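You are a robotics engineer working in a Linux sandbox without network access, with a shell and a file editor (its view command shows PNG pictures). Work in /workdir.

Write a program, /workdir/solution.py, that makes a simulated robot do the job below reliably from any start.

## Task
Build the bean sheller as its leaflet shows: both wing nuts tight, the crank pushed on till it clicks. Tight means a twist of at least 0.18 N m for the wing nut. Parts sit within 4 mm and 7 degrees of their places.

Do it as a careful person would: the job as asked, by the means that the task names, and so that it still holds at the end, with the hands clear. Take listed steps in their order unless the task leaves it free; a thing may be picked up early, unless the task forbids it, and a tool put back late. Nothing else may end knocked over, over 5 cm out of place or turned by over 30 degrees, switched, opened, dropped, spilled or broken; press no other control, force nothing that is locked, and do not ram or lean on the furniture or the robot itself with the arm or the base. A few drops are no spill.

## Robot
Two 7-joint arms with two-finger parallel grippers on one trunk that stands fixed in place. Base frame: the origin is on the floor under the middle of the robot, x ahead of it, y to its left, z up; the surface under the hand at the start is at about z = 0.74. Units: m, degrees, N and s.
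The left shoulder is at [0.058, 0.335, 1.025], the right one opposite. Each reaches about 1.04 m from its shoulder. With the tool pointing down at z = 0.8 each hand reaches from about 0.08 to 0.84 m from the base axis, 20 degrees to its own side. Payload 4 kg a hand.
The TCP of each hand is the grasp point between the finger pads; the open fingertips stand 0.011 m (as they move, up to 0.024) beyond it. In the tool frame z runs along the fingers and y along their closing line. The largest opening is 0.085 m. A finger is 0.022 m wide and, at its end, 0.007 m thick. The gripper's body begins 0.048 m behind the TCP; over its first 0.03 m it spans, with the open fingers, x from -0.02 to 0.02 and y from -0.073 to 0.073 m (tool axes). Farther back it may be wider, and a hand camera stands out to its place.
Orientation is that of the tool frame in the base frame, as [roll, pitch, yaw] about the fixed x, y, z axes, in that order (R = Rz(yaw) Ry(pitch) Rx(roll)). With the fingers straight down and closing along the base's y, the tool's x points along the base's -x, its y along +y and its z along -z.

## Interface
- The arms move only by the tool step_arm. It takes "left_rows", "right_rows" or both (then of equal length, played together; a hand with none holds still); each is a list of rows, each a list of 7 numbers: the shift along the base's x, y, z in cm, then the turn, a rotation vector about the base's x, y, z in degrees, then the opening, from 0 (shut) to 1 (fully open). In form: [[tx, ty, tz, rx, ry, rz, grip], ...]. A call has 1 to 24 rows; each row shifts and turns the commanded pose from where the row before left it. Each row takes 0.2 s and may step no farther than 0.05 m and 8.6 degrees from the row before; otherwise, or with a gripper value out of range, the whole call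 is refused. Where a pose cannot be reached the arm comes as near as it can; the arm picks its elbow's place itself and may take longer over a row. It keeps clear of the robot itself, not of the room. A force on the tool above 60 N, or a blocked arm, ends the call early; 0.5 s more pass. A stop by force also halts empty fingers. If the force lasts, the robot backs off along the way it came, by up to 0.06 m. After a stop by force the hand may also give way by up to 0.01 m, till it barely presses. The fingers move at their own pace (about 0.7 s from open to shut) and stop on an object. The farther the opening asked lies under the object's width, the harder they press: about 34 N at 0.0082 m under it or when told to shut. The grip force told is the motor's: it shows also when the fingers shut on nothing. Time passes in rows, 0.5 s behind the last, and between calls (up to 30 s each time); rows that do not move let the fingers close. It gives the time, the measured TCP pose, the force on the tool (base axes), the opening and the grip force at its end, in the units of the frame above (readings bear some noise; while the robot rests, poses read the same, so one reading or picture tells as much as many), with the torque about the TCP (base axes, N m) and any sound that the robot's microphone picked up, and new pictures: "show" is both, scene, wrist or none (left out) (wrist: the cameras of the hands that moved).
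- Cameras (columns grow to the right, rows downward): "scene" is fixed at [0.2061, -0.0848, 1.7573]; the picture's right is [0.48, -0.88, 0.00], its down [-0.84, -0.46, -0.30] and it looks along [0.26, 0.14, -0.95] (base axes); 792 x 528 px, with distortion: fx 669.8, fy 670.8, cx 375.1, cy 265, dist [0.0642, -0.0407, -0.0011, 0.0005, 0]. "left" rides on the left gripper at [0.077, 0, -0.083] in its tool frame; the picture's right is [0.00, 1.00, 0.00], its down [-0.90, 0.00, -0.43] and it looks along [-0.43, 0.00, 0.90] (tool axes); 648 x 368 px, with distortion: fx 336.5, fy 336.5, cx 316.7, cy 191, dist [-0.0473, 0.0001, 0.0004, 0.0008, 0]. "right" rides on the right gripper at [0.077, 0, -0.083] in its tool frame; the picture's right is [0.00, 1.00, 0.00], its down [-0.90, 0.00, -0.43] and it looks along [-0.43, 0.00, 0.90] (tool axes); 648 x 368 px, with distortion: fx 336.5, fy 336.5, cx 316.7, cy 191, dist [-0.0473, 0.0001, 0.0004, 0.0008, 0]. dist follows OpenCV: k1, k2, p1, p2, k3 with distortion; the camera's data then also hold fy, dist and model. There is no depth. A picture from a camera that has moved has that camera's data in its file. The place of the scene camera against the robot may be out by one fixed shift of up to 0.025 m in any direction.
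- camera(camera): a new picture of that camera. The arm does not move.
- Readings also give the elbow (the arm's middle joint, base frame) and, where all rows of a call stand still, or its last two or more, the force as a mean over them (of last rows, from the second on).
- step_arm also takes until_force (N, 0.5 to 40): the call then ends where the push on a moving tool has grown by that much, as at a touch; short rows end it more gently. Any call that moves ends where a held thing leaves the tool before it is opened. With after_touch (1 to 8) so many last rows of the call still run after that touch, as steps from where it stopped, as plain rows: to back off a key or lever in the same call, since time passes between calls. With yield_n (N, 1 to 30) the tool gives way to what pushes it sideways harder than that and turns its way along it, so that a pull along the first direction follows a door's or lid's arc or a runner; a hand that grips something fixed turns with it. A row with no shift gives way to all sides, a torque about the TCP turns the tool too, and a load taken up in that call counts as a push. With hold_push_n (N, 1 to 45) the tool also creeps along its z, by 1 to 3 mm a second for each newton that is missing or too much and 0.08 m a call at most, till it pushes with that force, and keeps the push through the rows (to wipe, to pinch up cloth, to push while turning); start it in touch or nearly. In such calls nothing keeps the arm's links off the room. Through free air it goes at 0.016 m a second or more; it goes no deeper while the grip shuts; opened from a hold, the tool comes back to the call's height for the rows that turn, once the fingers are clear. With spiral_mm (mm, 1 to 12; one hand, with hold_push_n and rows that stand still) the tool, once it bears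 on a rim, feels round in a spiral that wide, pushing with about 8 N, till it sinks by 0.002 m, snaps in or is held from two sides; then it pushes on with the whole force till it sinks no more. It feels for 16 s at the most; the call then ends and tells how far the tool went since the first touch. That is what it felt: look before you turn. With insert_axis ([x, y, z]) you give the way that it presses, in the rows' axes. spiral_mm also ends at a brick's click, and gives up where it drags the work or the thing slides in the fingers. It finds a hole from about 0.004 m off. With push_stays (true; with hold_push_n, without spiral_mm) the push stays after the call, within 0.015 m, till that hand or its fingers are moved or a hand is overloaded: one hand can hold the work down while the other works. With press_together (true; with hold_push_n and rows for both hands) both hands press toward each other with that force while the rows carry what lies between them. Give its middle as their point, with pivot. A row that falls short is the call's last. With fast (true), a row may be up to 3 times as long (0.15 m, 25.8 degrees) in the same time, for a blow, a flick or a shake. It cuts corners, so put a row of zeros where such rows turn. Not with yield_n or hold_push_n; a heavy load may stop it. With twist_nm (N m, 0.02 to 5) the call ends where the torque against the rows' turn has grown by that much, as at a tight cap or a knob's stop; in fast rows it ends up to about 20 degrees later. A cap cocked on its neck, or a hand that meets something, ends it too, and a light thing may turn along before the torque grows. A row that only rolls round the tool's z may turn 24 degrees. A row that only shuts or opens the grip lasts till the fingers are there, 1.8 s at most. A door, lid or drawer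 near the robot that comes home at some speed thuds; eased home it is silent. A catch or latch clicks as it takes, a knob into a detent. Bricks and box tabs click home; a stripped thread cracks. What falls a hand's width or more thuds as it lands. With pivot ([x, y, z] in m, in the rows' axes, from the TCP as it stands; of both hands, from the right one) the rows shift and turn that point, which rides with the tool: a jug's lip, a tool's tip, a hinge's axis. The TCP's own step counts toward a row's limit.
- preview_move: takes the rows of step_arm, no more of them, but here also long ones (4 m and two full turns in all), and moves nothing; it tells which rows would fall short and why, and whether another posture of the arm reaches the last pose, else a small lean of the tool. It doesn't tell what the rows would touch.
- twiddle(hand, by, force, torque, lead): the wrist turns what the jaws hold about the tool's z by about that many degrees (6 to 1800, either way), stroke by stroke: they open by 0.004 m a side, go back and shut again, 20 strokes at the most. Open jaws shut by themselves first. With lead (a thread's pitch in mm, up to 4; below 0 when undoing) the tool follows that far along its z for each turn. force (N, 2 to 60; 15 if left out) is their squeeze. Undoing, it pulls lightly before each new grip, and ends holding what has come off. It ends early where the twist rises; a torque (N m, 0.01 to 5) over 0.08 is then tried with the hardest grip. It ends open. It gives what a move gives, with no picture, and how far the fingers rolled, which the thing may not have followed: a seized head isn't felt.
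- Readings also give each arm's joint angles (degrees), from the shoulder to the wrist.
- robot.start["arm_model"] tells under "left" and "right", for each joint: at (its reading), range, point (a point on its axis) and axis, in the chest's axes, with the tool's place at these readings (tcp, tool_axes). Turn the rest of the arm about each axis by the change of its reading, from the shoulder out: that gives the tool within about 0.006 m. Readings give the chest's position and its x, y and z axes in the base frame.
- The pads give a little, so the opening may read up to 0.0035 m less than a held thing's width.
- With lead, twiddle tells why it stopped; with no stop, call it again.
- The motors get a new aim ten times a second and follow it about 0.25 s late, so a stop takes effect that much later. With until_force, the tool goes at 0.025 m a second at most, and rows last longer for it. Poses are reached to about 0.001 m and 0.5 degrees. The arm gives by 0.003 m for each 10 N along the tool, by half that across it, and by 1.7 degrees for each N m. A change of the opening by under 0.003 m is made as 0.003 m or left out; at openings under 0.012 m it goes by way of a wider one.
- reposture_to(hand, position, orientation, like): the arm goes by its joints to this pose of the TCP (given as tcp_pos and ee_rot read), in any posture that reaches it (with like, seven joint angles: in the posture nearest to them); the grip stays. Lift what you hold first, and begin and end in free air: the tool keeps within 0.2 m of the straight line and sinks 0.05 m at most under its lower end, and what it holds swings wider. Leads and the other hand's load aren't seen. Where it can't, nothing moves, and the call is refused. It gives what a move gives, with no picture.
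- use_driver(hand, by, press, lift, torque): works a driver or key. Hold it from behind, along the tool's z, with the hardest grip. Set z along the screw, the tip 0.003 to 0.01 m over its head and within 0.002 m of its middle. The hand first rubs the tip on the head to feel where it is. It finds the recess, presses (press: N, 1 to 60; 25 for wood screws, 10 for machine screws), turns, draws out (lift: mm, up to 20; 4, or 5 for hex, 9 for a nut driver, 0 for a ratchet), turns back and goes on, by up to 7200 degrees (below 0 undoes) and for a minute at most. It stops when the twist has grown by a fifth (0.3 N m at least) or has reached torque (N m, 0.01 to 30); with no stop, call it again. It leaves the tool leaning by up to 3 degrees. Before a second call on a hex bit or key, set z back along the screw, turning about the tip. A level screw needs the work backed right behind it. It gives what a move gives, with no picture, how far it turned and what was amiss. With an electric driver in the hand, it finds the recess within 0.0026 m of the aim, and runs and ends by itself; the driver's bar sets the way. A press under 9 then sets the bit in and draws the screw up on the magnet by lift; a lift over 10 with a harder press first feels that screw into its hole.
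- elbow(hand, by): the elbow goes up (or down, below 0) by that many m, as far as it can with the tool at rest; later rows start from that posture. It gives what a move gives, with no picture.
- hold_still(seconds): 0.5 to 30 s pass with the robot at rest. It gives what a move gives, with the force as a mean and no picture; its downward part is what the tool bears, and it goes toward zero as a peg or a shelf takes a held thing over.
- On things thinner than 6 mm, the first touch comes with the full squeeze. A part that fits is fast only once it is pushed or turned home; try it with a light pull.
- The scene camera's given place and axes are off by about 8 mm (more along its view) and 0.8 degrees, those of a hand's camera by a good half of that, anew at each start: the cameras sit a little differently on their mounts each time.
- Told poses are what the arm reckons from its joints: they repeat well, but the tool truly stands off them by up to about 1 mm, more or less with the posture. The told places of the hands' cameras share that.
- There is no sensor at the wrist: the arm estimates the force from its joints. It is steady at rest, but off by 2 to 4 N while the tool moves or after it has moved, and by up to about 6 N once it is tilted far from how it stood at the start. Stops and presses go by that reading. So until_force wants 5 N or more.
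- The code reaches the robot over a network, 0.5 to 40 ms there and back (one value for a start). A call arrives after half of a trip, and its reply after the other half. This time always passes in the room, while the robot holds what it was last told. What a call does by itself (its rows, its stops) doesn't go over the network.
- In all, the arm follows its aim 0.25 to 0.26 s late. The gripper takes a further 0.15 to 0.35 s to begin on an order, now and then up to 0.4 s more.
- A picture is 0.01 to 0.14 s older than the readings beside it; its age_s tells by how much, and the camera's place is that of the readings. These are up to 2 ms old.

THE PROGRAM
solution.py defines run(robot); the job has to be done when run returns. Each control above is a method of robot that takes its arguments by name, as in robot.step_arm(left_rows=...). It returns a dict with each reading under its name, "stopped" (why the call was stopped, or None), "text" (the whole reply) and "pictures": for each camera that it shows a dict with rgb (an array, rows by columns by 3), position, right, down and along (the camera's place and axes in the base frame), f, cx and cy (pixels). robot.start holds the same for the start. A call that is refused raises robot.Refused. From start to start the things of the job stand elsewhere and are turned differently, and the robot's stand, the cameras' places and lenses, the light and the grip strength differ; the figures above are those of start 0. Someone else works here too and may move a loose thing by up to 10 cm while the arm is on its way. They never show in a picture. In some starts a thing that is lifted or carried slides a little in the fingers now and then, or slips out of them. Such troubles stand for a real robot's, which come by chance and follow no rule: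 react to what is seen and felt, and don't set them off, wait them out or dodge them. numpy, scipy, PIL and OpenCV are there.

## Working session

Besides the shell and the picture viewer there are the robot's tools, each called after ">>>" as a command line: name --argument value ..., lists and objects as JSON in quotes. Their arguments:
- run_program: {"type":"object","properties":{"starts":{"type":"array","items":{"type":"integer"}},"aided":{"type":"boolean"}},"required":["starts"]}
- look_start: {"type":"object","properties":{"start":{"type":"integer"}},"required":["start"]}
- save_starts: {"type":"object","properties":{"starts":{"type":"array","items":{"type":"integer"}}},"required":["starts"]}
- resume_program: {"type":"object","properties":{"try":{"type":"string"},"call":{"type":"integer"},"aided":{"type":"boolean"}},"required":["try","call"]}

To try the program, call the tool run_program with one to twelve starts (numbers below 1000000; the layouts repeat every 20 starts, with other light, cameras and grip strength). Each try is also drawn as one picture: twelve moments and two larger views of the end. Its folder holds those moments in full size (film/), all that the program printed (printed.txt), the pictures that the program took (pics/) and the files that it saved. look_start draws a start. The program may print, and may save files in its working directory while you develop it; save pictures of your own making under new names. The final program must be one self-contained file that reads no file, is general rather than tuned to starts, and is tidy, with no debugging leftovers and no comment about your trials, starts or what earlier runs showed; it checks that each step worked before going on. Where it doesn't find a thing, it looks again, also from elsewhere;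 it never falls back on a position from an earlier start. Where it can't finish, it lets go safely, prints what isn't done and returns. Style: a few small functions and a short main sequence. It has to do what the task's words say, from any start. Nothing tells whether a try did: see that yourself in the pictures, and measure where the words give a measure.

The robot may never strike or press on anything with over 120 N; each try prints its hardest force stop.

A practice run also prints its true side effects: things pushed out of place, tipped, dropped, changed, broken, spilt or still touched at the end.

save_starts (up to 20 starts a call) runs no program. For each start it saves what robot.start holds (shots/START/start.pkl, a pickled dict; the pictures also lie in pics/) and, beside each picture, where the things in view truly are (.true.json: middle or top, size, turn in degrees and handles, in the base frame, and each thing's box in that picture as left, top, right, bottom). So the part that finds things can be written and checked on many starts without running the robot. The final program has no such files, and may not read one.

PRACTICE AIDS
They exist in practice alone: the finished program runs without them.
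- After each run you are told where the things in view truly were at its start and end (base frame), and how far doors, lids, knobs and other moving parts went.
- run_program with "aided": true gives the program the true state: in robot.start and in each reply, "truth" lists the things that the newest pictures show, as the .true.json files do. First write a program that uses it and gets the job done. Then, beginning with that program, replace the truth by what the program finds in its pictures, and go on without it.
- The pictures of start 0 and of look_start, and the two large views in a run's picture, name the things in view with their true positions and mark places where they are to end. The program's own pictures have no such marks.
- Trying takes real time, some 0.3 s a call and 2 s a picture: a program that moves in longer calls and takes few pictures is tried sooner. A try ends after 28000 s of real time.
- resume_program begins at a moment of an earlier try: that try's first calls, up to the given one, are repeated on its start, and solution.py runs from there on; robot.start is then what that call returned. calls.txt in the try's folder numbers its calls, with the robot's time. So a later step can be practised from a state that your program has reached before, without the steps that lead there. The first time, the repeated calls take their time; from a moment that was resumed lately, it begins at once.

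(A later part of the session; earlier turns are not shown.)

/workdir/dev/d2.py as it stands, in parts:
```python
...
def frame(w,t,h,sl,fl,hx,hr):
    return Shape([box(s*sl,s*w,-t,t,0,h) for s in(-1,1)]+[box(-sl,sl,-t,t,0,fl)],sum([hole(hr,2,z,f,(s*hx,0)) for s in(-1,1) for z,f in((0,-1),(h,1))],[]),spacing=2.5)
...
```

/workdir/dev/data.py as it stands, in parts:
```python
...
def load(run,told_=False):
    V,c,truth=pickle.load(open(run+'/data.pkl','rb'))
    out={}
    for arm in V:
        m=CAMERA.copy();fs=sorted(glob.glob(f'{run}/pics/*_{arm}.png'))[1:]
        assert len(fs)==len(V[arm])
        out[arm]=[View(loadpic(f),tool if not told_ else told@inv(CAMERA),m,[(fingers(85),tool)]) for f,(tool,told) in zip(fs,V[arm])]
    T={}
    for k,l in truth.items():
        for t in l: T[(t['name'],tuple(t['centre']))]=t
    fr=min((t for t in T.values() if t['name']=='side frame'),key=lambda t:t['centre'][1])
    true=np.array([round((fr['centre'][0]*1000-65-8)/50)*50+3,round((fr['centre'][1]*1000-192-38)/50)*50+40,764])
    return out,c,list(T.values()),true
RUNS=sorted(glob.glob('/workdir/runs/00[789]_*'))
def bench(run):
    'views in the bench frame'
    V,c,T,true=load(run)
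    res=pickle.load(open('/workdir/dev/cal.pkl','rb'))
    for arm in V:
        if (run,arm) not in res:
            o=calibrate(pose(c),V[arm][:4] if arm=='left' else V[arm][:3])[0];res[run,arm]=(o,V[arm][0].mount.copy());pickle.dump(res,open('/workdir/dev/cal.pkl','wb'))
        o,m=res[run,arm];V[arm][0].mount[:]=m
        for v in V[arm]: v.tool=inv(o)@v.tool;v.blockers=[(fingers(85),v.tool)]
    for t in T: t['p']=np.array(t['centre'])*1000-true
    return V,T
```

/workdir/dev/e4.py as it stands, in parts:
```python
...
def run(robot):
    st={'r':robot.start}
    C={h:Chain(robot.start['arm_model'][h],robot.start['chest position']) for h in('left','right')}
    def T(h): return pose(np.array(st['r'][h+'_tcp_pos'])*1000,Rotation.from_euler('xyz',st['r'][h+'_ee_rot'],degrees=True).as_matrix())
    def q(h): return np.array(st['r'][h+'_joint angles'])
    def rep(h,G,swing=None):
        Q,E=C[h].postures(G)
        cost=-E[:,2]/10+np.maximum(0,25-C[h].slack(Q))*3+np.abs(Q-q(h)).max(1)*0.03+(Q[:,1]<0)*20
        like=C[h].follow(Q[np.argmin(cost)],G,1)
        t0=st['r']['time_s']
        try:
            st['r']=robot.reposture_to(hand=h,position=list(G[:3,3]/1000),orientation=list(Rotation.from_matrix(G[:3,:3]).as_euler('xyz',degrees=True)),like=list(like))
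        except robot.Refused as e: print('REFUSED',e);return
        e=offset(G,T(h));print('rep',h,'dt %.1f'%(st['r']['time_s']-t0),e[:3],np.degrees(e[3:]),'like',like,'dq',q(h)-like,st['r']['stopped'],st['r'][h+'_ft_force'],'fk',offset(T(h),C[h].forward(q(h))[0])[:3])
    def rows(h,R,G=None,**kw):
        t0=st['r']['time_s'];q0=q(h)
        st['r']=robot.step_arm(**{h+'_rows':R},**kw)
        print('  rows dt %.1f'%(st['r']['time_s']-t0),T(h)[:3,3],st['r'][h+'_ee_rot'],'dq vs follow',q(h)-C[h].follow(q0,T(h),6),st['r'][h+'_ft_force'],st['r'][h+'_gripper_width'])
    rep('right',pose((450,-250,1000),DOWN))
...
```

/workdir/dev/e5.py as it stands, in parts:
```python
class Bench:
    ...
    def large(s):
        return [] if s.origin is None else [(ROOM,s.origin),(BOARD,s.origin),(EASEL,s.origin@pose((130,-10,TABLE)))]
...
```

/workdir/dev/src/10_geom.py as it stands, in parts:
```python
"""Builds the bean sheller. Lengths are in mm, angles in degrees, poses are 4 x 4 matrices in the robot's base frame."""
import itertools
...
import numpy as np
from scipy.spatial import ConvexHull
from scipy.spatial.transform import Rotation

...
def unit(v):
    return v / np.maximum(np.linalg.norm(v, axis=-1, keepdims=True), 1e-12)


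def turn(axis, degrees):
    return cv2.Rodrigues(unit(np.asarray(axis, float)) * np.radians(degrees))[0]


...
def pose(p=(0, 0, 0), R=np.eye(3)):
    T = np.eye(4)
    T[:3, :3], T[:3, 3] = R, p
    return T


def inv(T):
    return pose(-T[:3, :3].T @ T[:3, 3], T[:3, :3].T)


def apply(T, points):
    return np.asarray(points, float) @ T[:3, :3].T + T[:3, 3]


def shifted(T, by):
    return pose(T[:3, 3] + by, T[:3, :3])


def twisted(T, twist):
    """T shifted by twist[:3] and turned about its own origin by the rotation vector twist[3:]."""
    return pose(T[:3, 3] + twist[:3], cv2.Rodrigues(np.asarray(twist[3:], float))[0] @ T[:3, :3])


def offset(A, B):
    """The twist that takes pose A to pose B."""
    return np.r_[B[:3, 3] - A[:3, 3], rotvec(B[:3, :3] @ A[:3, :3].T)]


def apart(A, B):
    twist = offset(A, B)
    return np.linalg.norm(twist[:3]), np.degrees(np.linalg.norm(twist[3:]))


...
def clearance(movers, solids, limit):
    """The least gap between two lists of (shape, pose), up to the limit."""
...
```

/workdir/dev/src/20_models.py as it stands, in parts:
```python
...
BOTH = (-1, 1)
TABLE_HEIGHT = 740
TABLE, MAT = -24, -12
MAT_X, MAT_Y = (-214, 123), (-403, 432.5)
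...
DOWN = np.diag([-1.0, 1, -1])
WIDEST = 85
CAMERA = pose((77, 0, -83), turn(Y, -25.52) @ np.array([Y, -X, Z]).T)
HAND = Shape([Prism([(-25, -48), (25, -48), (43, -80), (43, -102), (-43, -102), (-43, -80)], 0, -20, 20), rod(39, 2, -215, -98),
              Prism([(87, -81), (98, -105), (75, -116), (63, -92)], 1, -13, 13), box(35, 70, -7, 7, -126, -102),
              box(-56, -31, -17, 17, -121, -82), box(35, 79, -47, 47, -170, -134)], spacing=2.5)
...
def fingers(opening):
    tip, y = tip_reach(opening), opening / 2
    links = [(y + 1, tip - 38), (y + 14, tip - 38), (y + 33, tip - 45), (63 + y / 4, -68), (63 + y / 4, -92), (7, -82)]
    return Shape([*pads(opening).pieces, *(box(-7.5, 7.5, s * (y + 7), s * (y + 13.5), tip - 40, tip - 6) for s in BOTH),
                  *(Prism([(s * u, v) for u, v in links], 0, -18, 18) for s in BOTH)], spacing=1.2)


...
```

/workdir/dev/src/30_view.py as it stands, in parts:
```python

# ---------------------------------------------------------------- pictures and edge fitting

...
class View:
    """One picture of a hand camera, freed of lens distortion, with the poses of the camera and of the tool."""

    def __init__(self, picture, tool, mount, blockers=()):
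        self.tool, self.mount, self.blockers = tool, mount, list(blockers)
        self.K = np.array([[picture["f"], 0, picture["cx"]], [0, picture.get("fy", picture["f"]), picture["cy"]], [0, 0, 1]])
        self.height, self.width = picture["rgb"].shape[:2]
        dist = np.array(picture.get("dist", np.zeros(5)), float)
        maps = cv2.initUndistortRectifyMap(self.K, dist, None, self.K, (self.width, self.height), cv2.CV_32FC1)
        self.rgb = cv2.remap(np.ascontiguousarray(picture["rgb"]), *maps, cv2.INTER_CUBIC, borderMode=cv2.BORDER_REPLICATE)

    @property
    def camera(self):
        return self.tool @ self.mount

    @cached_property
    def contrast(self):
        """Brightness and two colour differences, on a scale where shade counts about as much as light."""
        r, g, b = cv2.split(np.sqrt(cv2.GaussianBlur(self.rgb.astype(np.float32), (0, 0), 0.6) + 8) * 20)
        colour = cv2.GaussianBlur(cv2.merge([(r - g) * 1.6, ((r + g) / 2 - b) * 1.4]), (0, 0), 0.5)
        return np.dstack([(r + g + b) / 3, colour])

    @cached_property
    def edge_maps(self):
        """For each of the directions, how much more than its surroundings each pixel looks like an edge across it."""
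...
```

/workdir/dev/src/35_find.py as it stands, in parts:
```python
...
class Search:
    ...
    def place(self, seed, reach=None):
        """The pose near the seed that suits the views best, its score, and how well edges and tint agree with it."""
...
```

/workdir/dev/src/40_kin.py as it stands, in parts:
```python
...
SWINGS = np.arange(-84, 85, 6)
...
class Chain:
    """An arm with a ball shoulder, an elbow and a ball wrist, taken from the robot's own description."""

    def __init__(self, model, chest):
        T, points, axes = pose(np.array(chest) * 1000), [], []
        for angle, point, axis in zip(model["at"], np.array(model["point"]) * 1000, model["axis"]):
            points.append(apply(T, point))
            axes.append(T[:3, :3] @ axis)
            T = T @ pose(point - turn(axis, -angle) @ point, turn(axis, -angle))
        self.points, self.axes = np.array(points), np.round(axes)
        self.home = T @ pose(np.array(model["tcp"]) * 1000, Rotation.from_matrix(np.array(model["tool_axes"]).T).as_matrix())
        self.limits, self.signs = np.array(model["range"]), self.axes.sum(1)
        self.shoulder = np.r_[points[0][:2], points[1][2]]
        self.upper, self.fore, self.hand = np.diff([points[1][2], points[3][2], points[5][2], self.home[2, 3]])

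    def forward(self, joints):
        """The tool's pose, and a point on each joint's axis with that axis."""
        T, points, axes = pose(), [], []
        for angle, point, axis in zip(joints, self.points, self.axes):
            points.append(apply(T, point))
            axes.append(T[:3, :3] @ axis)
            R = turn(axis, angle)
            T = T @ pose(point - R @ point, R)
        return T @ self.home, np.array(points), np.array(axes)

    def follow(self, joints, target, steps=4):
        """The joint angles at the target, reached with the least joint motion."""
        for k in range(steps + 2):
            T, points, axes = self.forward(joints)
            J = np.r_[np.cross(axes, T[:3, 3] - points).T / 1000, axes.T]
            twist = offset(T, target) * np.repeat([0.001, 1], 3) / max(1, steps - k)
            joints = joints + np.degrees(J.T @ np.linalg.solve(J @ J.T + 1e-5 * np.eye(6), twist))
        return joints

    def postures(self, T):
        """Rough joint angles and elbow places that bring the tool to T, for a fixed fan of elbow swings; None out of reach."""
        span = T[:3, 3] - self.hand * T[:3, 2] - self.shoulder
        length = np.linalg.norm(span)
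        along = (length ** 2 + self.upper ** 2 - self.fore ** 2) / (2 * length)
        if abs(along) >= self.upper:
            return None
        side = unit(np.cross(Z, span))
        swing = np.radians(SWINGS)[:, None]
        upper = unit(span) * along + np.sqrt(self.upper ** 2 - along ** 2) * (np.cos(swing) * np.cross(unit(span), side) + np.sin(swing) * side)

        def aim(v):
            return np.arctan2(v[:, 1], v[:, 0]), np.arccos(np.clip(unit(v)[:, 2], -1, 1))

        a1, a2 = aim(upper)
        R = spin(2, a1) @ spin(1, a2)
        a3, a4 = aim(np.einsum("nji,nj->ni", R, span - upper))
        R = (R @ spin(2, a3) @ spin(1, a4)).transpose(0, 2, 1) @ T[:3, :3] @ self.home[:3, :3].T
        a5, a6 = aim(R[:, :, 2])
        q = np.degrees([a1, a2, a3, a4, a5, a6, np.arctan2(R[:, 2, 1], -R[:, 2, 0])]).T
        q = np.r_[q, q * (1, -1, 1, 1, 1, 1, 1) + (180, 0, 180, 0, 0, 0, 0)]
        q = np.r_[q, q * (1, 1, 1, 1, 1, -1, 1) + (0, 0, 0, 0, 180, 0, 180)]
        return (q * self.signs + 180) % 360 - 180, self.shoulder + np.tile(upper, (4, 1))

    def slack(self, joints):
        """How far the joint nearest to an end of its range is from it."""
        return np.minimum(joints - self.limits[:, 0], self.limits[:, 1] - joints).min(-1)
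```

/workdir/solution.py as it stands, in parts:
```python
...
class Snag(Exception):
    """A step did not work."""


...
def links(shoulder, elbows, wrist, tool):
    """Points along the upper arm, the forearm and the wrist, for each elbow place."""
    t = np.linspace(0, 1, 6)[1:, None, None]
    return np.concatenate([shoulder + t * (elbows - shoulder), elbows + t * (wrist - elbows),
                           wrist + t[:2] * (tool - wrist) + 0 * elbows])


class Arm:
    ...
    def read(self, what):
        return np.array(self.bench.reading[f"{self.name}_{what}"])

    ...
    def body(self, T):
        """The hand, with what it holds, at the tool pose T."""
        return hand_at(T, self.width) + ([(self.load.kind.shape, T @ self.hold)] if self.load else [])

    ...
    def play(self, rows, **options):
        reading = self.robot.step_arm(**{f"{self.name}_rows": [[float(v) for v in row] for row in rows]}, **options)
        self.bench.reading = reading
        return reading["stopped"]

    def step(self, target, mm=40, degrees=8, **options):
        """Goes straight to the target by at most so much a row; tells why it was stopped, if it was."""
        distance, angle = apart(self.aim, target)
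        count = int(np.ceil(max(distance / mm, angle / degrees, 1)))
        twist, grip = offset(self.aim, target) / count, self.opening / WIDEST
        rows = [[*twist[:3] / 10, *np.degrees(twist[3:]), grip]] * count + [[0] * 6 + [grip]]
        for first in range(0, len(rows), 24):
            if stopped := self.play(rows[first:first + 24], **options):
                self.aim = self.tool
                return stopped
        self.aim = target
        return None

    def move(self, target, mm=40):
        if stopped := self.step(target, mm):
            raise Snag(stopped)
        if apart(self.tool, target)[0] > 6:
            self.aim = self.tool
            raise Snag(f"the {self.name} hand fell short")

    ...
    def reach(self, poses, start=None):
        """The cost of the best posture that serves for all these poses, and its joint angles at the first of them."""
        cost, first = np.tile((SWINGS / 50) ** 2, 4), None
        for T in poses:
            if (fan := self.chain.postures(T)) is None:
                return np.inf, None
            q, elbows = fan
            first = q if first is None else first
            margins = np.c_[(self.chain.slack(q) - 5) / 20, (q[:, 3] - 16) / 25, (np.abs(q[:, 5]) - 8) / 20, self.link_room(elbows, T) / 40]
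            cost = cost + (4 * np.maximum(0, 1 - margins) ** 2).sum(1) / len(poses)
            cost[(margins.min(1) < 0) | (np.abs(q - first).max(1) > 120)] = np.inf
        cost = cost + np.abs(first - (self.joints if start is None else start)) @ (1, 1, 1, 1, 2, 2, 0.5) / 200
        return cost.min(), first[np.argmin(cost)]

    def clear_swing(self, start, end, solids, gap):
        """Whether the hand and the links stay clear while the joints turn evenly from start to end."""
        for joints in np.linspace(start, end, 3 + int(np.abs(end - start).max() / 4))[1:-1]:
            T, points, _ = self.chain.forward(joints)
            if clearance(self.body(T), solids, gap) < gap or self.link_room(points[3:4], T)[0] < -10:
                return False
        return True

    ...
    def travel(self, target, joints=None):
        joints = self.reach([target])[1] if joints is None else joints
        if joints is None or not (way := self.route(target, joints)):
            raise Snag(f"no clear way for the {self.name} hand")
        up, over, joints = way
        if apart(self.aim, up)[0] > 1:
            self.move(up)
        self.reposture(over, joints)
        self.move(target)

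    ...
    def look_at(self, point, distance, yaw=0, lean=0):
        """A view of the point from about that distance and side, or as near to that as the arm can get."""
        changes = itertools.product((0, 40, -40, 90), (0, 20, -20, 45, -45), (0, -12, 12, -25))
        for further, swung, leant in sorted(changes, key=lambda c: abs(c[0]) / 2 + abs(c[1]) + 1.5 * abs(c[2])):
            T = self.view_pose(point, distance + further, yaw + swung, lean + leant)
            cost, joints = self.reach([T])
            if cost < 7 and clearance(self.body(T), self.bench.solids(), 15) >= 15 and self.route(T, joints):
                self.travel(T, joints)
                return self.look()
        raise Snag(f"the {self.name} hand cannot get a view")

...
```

View /workdir/pics/a.png

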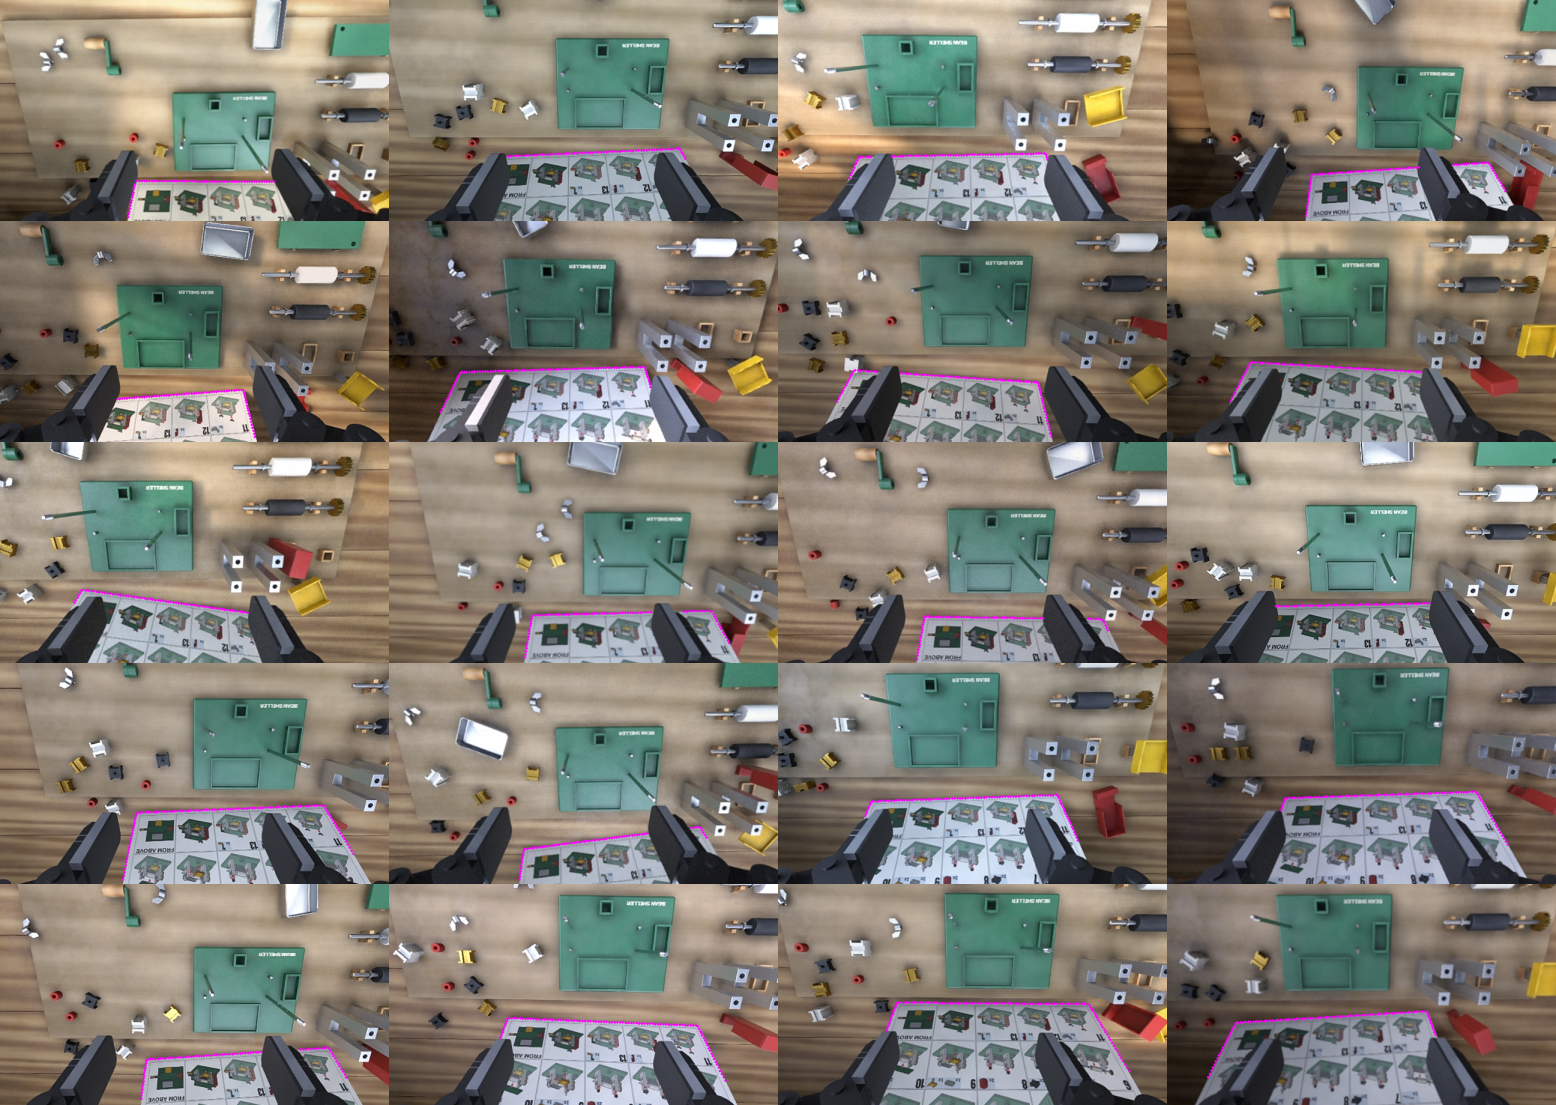

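```bash
cd /workdir/dev; export OMP_NUM_THREADS=1; ls ../shots | head -30; python3 - <<'E'
from data import *
s=pickle.load(open('/workdir/shots/0/start.pkl','rb'))
print(s['arm_model']['left']['range'],s['arm_model']['right']['range'])
for run in RUNS:
    V,c,T,true=load(run)
    f=pickle.load(open(f'found_{run[-7:]}.pkl','rb'))
    print(run[-7:],true[:2],[(n[:9],int(ti)) for n,P,q,e,ti,*_ in f if ti>8 and 'roller' not in n and n!='crank'])
E
```

```text
0
1
10
11
12
13
14
15
16
17
18
19
2
3
4
5
6
7
8
9
[[-175.0, 175.0], [-126.0, 126.0], [-175.0, 175.0], [2.0, 145.0], [-175.0, 175.0], [-117.0, 117.0], [-175.0, 175.0]] [[-175.0, 175.0], [-126.0, 126.0], [-175.0, 175.0], [2.0, 145.0], [-175.0, 175.0], [-117.0, 117.0], [-175.0, 175.0]]
_start6 [603  40] [('wing nut', 89), ('wing nut', 89)]
start20 [503  40] [('brass bea', 34), ('wing nut', 89), ('wing nut', 89)]
start21 [ 503 -110] [('gear guar', 90), ('wing nut', 89), ('wing nut', 84)]
start22 [553  90] [('gear guar', 90), ('wing nut', 89), ('wing nut', 90)]
start23 [553 -60] [('gear guar', 90), ('white bea', 89), ('wing nut', 89), ('wing nut', 89)]
start24 [503 -60] [('brass bea', 23), ('wing nut', 90), ('wing nut', 90)]
start25 [503 -10] [('white bea', 89), ('wing nut', 89), ('wing nut', 90)]
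start27 [503 -60] [('brass bea', 27), ('wing nut', 90), ('wing nut', 89)]
start28 [ 503 -110] [('white bea', 89), ('wing nut', 90), ('wing nut', 90)]
start29 [553  90] [('gear guar', 90), ('white bea', 89), ('wing nut', 90), ('wing nut', 90)]
start30 [553  40] [('red buffe', 89), ('wing nut', 90), ('wing nut', 90)]
start31 [553 -10] [('gear guar', 91), ('wing nut', 90), ('wing nut', 73)]
start32 [503  90] [('gear guar', 89), ('wing nut', 89), ('wing nut', 89)]
start33 [553  40] [('black bea', 29), ('wing nut', 89), ('wing nut', 90)]
start34 [453 -60] [('gear guar', 90), ('brass bea', 89), ('white bea', 89), ('wing nut', 90), ('wing nut', 88)]
start35 [453  40] [('black bea', 36), ('wing nut', 89), ('wing nut', 90)]
start36 [553  90] [('wing nut', 90), ('wing nut', 90)]
start37 [453  40] [('wing nut', 90), ('wing nut', 90)]
start38 [453  40] [('wing nut', 90), ('wing nut', 90)]
start39 [453 -60] [('wing nut', 85), ('wing nut', 89)]
```

```bash
cd /workdir/dev; python3 - <<'E'
s=open('src/10_geom.py').read()
s=s.replace("from scipy.spatial import ConvexHull\n","")
s=s.replace("poses are 4 x 4 matrices in the robot's base frame","poses are 4 x 4 matrices in the bench's frame")
s=s.replace('''def twisted(T, twist):''','''def backed(T, by):
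    """The tool pose T drawn back along its fingers."""
    return shifted(T, -by * T[:3, 2])


def twisted(T, twist):''')
open('src/10_geom.py','w').write(s)

s=open('src/40_kin.py').read()
s=s.replace('''    """An arm with a ball shoulder, an elbow and a ball wrist, taken from the robot's own description."""
''','''    """An arm with a ball shoulder, an elbow and a ball wrist, taken from the robot's own description.

    frame is the pose of the robot's base on the bench, as this arm reckons it.
    """
''')
s=s.replace('''        self.upper, self.fore, self.hand = np.diff([points[1][2], points[3][2], points[5][2], self.home[2, 3]])
''','''        self.upper, self.fore, self.hand = np.diff([points[1][2], points[3][2], points[5][2], self.home[2, 3]])
        self.frame = pose(-np.array(FIRST_GUESS))
''')
s=s.replace('''        T, points, axes = pose(), [], []
        for angle, point, axis in zip(joints''','''        T, points, axes = self.frame, [], []
        for angle, point, axis in zip(joints''')
s=s.replace('''        span = T[:3, 3] - self.hand * T[:3, 2] - self.shoulder
''','''        T = inv(self.frame) @ T
        span = T[:3, 3] - self.hand * T[:3, 2] - self.shoulder
''')
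s=s.replace("self.shoulder + np.tile(upper, (4, 1))","apply(self.frame, self.shoulder + np.tile(upper, (4, 1)))")
open('src/40_kin.py','w').write(s)

s=open('src/20_models.py').read()
s=s.replace("TABLE_HEIGHT = 740\n","FIRST_GUESS = (530, 0, 764)\n")
open('src/20_models.py','w').write(s)

s=open('src/30_view.py').read()
s=s.replace('''    def __init__(self, picture, tool, mount, blockers=()):
        self.tool, self.mount, self.blockers = tool, mount, list(blockers)
''','''    def __init__(self, picture, tool, mount, opening):
        self.tool, self.mount, self.fingers = tool, mount, fingers(round(opening))
''')
s=s.replace('''    @cached_property
    def contrast(self):''','''    @property
    def blockers(self):
        return [(self.fingers, self.tool)]

    @cached_property
    def contrast(self):''')
open('src/30_view.py','w').write(s)

s=open('data.py').read()
s=s.replace("m,[(fingers(85),tool)])","m,85)").replace(";v.blockers=[(fingers(85),v.tool)]","")
open('data.py','w').write(s)
E
cat > src/50_arm.py <<'E'


# ---------------------------------------------------------------- moving an arm

class Snag(Exception):
    """A step did not work."""


def hand_at(T, opening):
    return [(fingers(round(opening)), T), (HAND, T)]


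def links(shoulder, elbows, wrist, tool):
    """Points along the upper arm, the forearm and the wrist, for each elbow place."""
    t = np.linspace(0, 1, 6)[1:, None, None]
    return np.concatenate([shoulder + t * (elbows - shoulder), elbows + t * (wrist - elbows),
                           wrist + t[:2] * (tool - wrist) + 0 * elbows])


class Arm:
    """One arm with its hand and camera. While it has a load, hold is that part's pose in the tool's frame."""

    def __init__(self, bench, name):
        self.bench, self.robot, self.name = bench, bench.robot, name
        self.side = 1 if name == "left" else -1
        self.chain = Chain(bench.robot.start["arm_model"][name], bench.robot.start["chest position"])
        self.mount, self.opening, self.load, self.hold = CAMERA.copy(), WIDEST, None, None

    def read(self, what):
        return np.array(self.bench.reading[f"{self.name}_{what}"])

    @property
    def tool(self):
        return self.chain.frame @ pose(self.read("tcp_pos") * 1000, Rotation.from_euler("xyz", self.read("ee_rot"), degrees=True).as_matrix())

    @property
    def joints(self):
        return self.read("joint angles")

    @property
    def width(self):
        return float(self.read("gripper_width")) * 1000

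    @property
    def force(self):
        return self.chain.frame[:3, :3] @ self.read("ft_force")

    @property
    def other(self):
        return next(arm for arm in self.bench.arms if arm is not self)

    @property
    def home(self):
        return self.chain.frame @ pose((330, self.side * 370, 1080), turn(Z, -self.side * 20) @ DOWN)

    def body(self, T):
        """The hand, with what it holds, at the tool pose T."""
        return hand_at(T, self.width) + ([(self.load.kind.shape, T @ self.hold)] if self.load else [])

    def look(self):
        return View(self.robot.camera(camera=self.name)["pictures"][self.name], self.tool, self.mount, self.width)

    def play(self, twists, **options):
        """Plays a row for each twist; tells why it was stopped, if it was."""
        to_base = self.chain.frame[:3, :3].T
        rows = [np.r_[to_base @ twist[:3] / 10, np.degrees(to_base @ twist[3:]), self.opening / WIDEST].tolist() for twist in twists]
        for first in range(0, len(rows), 24):
            self.bench.reading = self.robot.step_arm(**{f"{self.name}_rows": rows[first:first + 24]}, **options)
            if self.bench.reading["stopped"]:
                return self.bench.reading["stopped"]
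        return None

    def step(self, target, mm=40, degrees=8, **options):
        """Goes straight to the target by at most so much a row; tells why it was stopped, if it was."""
        distance, angle = apart(self.tool, target)
        count = int(np.ceil(max(distance / mm, angle / degrees, 1)))
        return self.play([offset(self.tool, target) / count] * count + [np.zeros(6)], **options)

    def move(self, target, mm=30, **options):
        if stopped := self.step(target, mm, **options):
            raise Snag(stopped)
        if apart(self.tool, target)[0] > 6:
            raise Snag(f"the {self.name} hand fell short")

    def settle(self, target):
        """Takes up what the joints' play has left of the way to the target."""
        for _ in range(4):
            if np.any(np.array(apart(self.tool, target)) > (0.2, 0.15)):
                self.move(target)

    def grip(self, opening):
        self.opening = float(np.clip(opening, 0, WIDEST))
        self.play([np.zeros(6)])

    def reposture(self, target, joints, splits=3):
        T = inv(self.chain.frame) @ target
        try:
            self.bench.reading = self.robot.reposture_to(hand=self.name, position=(T[:3, 3] / 1000).tolist(), like=joints.tolist(),
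                                                         orientation=Rotation.from_matrix(T[:3, :3]).as_euler("xyz", degrees=True).tolist())
        except self.robot.Refused as refusal:
            if not splits:
                raise Snag(str(refusal)) from None
            halfway = (self.joints + joints) / 2
            self.reposture(self.chain.forward(halfway)[0], halfway, splits - 1)
            return self.reposture(target, joints, splits - 1)
        if self.bench.reading["stopped"]:
            raise Snag(self.bench.reading["stopped"])

    def link_room(self, elbows, T):
        """The gap between the arm's links and the room or the other arm at its home, for each elbow place."""
        points = links(apply(self.chain.frame, self.chain.shoulder), elbows, backed(T, self.chain.hand)[:3, 3], T[:3, 3])
        other = np.array([backed(self.other.home, by)[:3, 3] for by in range(0, 401, 80)])
        gaps = [np.linalg.norm(points[:, :, None] - other, axis=3).min(2) - 70]
        gaps += [shape.distance(apply(inv(place), points.reshape(-1, 3))).reshape(points.shape[:2]) for shape, place in self.bench.large()]
        return np.min(gaps, axis=(0, 1)) - 65

    def reach(self, poses):
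        """The cost of the best posture that serves for all these poses, and its joint angles at the first of them."""
        cost, first = np.tile((SWINGS / 50) ** 2, 4), None
        for T in poses:
            if (fan := self.chain.postures(T)) is None:
                return np.inf, None
            q, elbows = fan
            first = q if first is None else first
            margins = np.c_[(self.chain.slack(q) - 5) / 20, (q[:, 3] - 16) / 25, (np.abs(q[:, 5]) - 8) / 20, self.link_room(elbows, T) / 40]
            cost = cost + (4 * np.maximum(0, 1 - margins) ** 2).sum(1) / len(poses)
            cost[(margins.min(1) < 0) | (np.abs(q - first).max(1) > 120)] = np.inf
        cost = cost + np.abs(first - self.joints) @ (1, 1, 1, 1, 2, 2, 0.5) / 400
        return cost.min(), first[np.argmin(cost)] if np.isfinite(cost.min()) else None

    def clear_swing(self, start, end, solids, gap):
        """Whether the hand and the links stay clear while the joints turn evenly from start to end."""
        for joints in np.linspace(start, end, 3 + int(np.abs(end - start).max() / 3))[1:-1]:
            T, points, _ = self.chain.forward(joints)
            if clearance(self.body(T), solids, gap) < gap or self.link_room(points[3:4], T)[0] < -10:
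                return False
        return True

    def raised(self, T, joints, solids):
        """Poses above T that are well clear of the solids, with their heights and joint angles; drawn in where out of reach."""
        start = T
        for height in (0, 25, 50, 80, 115, 155, 200, 250):
            T = shifted(T, Z * (start[2, 3] + height - T[2, 3]))
            span = backed(T, self.chain.hand)[:3, 3] - apply(self.chain.frame, self.chain.shoulder)
            T = shifted(T, -unit(span * (1, 1, 0)) * max(0, np.linalg.norm(span) - 0.987 * (self.chain.upper + self.chain.fore)) * (height > 25))
            joints, gap = self.chain.follow(joints, T), clearance(self.body(T), solids, 14)
            if self.chain.slack(joints) < 2 or apart(self.chain.forward(joints)[0], T)[0] > 1 or (height and gap < -1.5):
                return
            if gap >= 14:
                yield height, T, joints

    def route(self, target, joints):
        """The lowest clear way to the target: up, across by the joints, down; above all loose parts if it can be."""
        solids = self.bench.solids()
        ways = sorted(itertools.product(self.raised(self.tool, self.joints, solids), self.raised(target, joints, solids)),
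                      key=lambda way: way[0][0] + way[1][0] + max(way[0][0], way[1][0]))
        for obstacles in (self.bench.halos() + solids, solids):
            for (_, up, q0), (_, over, q1) in ways:
                if self.clear_swing(q0, q1, obstacles, 13):
                    return up, over, q1
        return None

    def travel(self, target, joints=None):
        joints = self.reach([target])[1] if joints is None else joints
        if joints is None or not (way := self.route(target, joints)):
            raise Snag(f"no clear way for the {self.name} hand")
        up, over, joints = way
        if apart(over, self.other.home)[0] > 1 and apart(target, self.home)[0] > 1:
            self.other.park()
        if apart(self.tool, up)[0] > 1:
            self.move(up)
        self.reposture(over, joints)
        if apart(self.tool, target)[0] > 3:
            self.move(target)

    def look_at(self, point, distance, yaw=0, lean=0):
        """A view of the point from about that distance and side, or as near to that as the arm can get."""
        changes = itertools.product((0, 40, -40, 90), (0, 20, -20, 45, -45), (0, -12, 12, -25))
        for further, swung, leant in sorted(changes, key=lambda c: abs(c[0]) / 2 + abs(c[1]) + 1.5 * abs(c[2])):
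            R = turn(Z, yaw + swung) @ turn(Y, lean + leant) @ DOWN
            T = pose(point - R @ (CAMERA[:3, 3] + (distance + further) * unit(np.array([-0.33, 0, 0.94]))), R)
            cost, joints = self.reach([T])
            if cost < 7 and clearance(self.body(T), self.bench.solids(), 15) >= 15 and self.route(T, joints):
                self.travel(T, joints)
                return self.look()
        raise Snag(f"the {self.name} hand cannot get a view")

    def park(self):
        if apart(self.tool, self.home)[0] > 8:
            self.travel(self.home)
E
```

```text
(no output)
```

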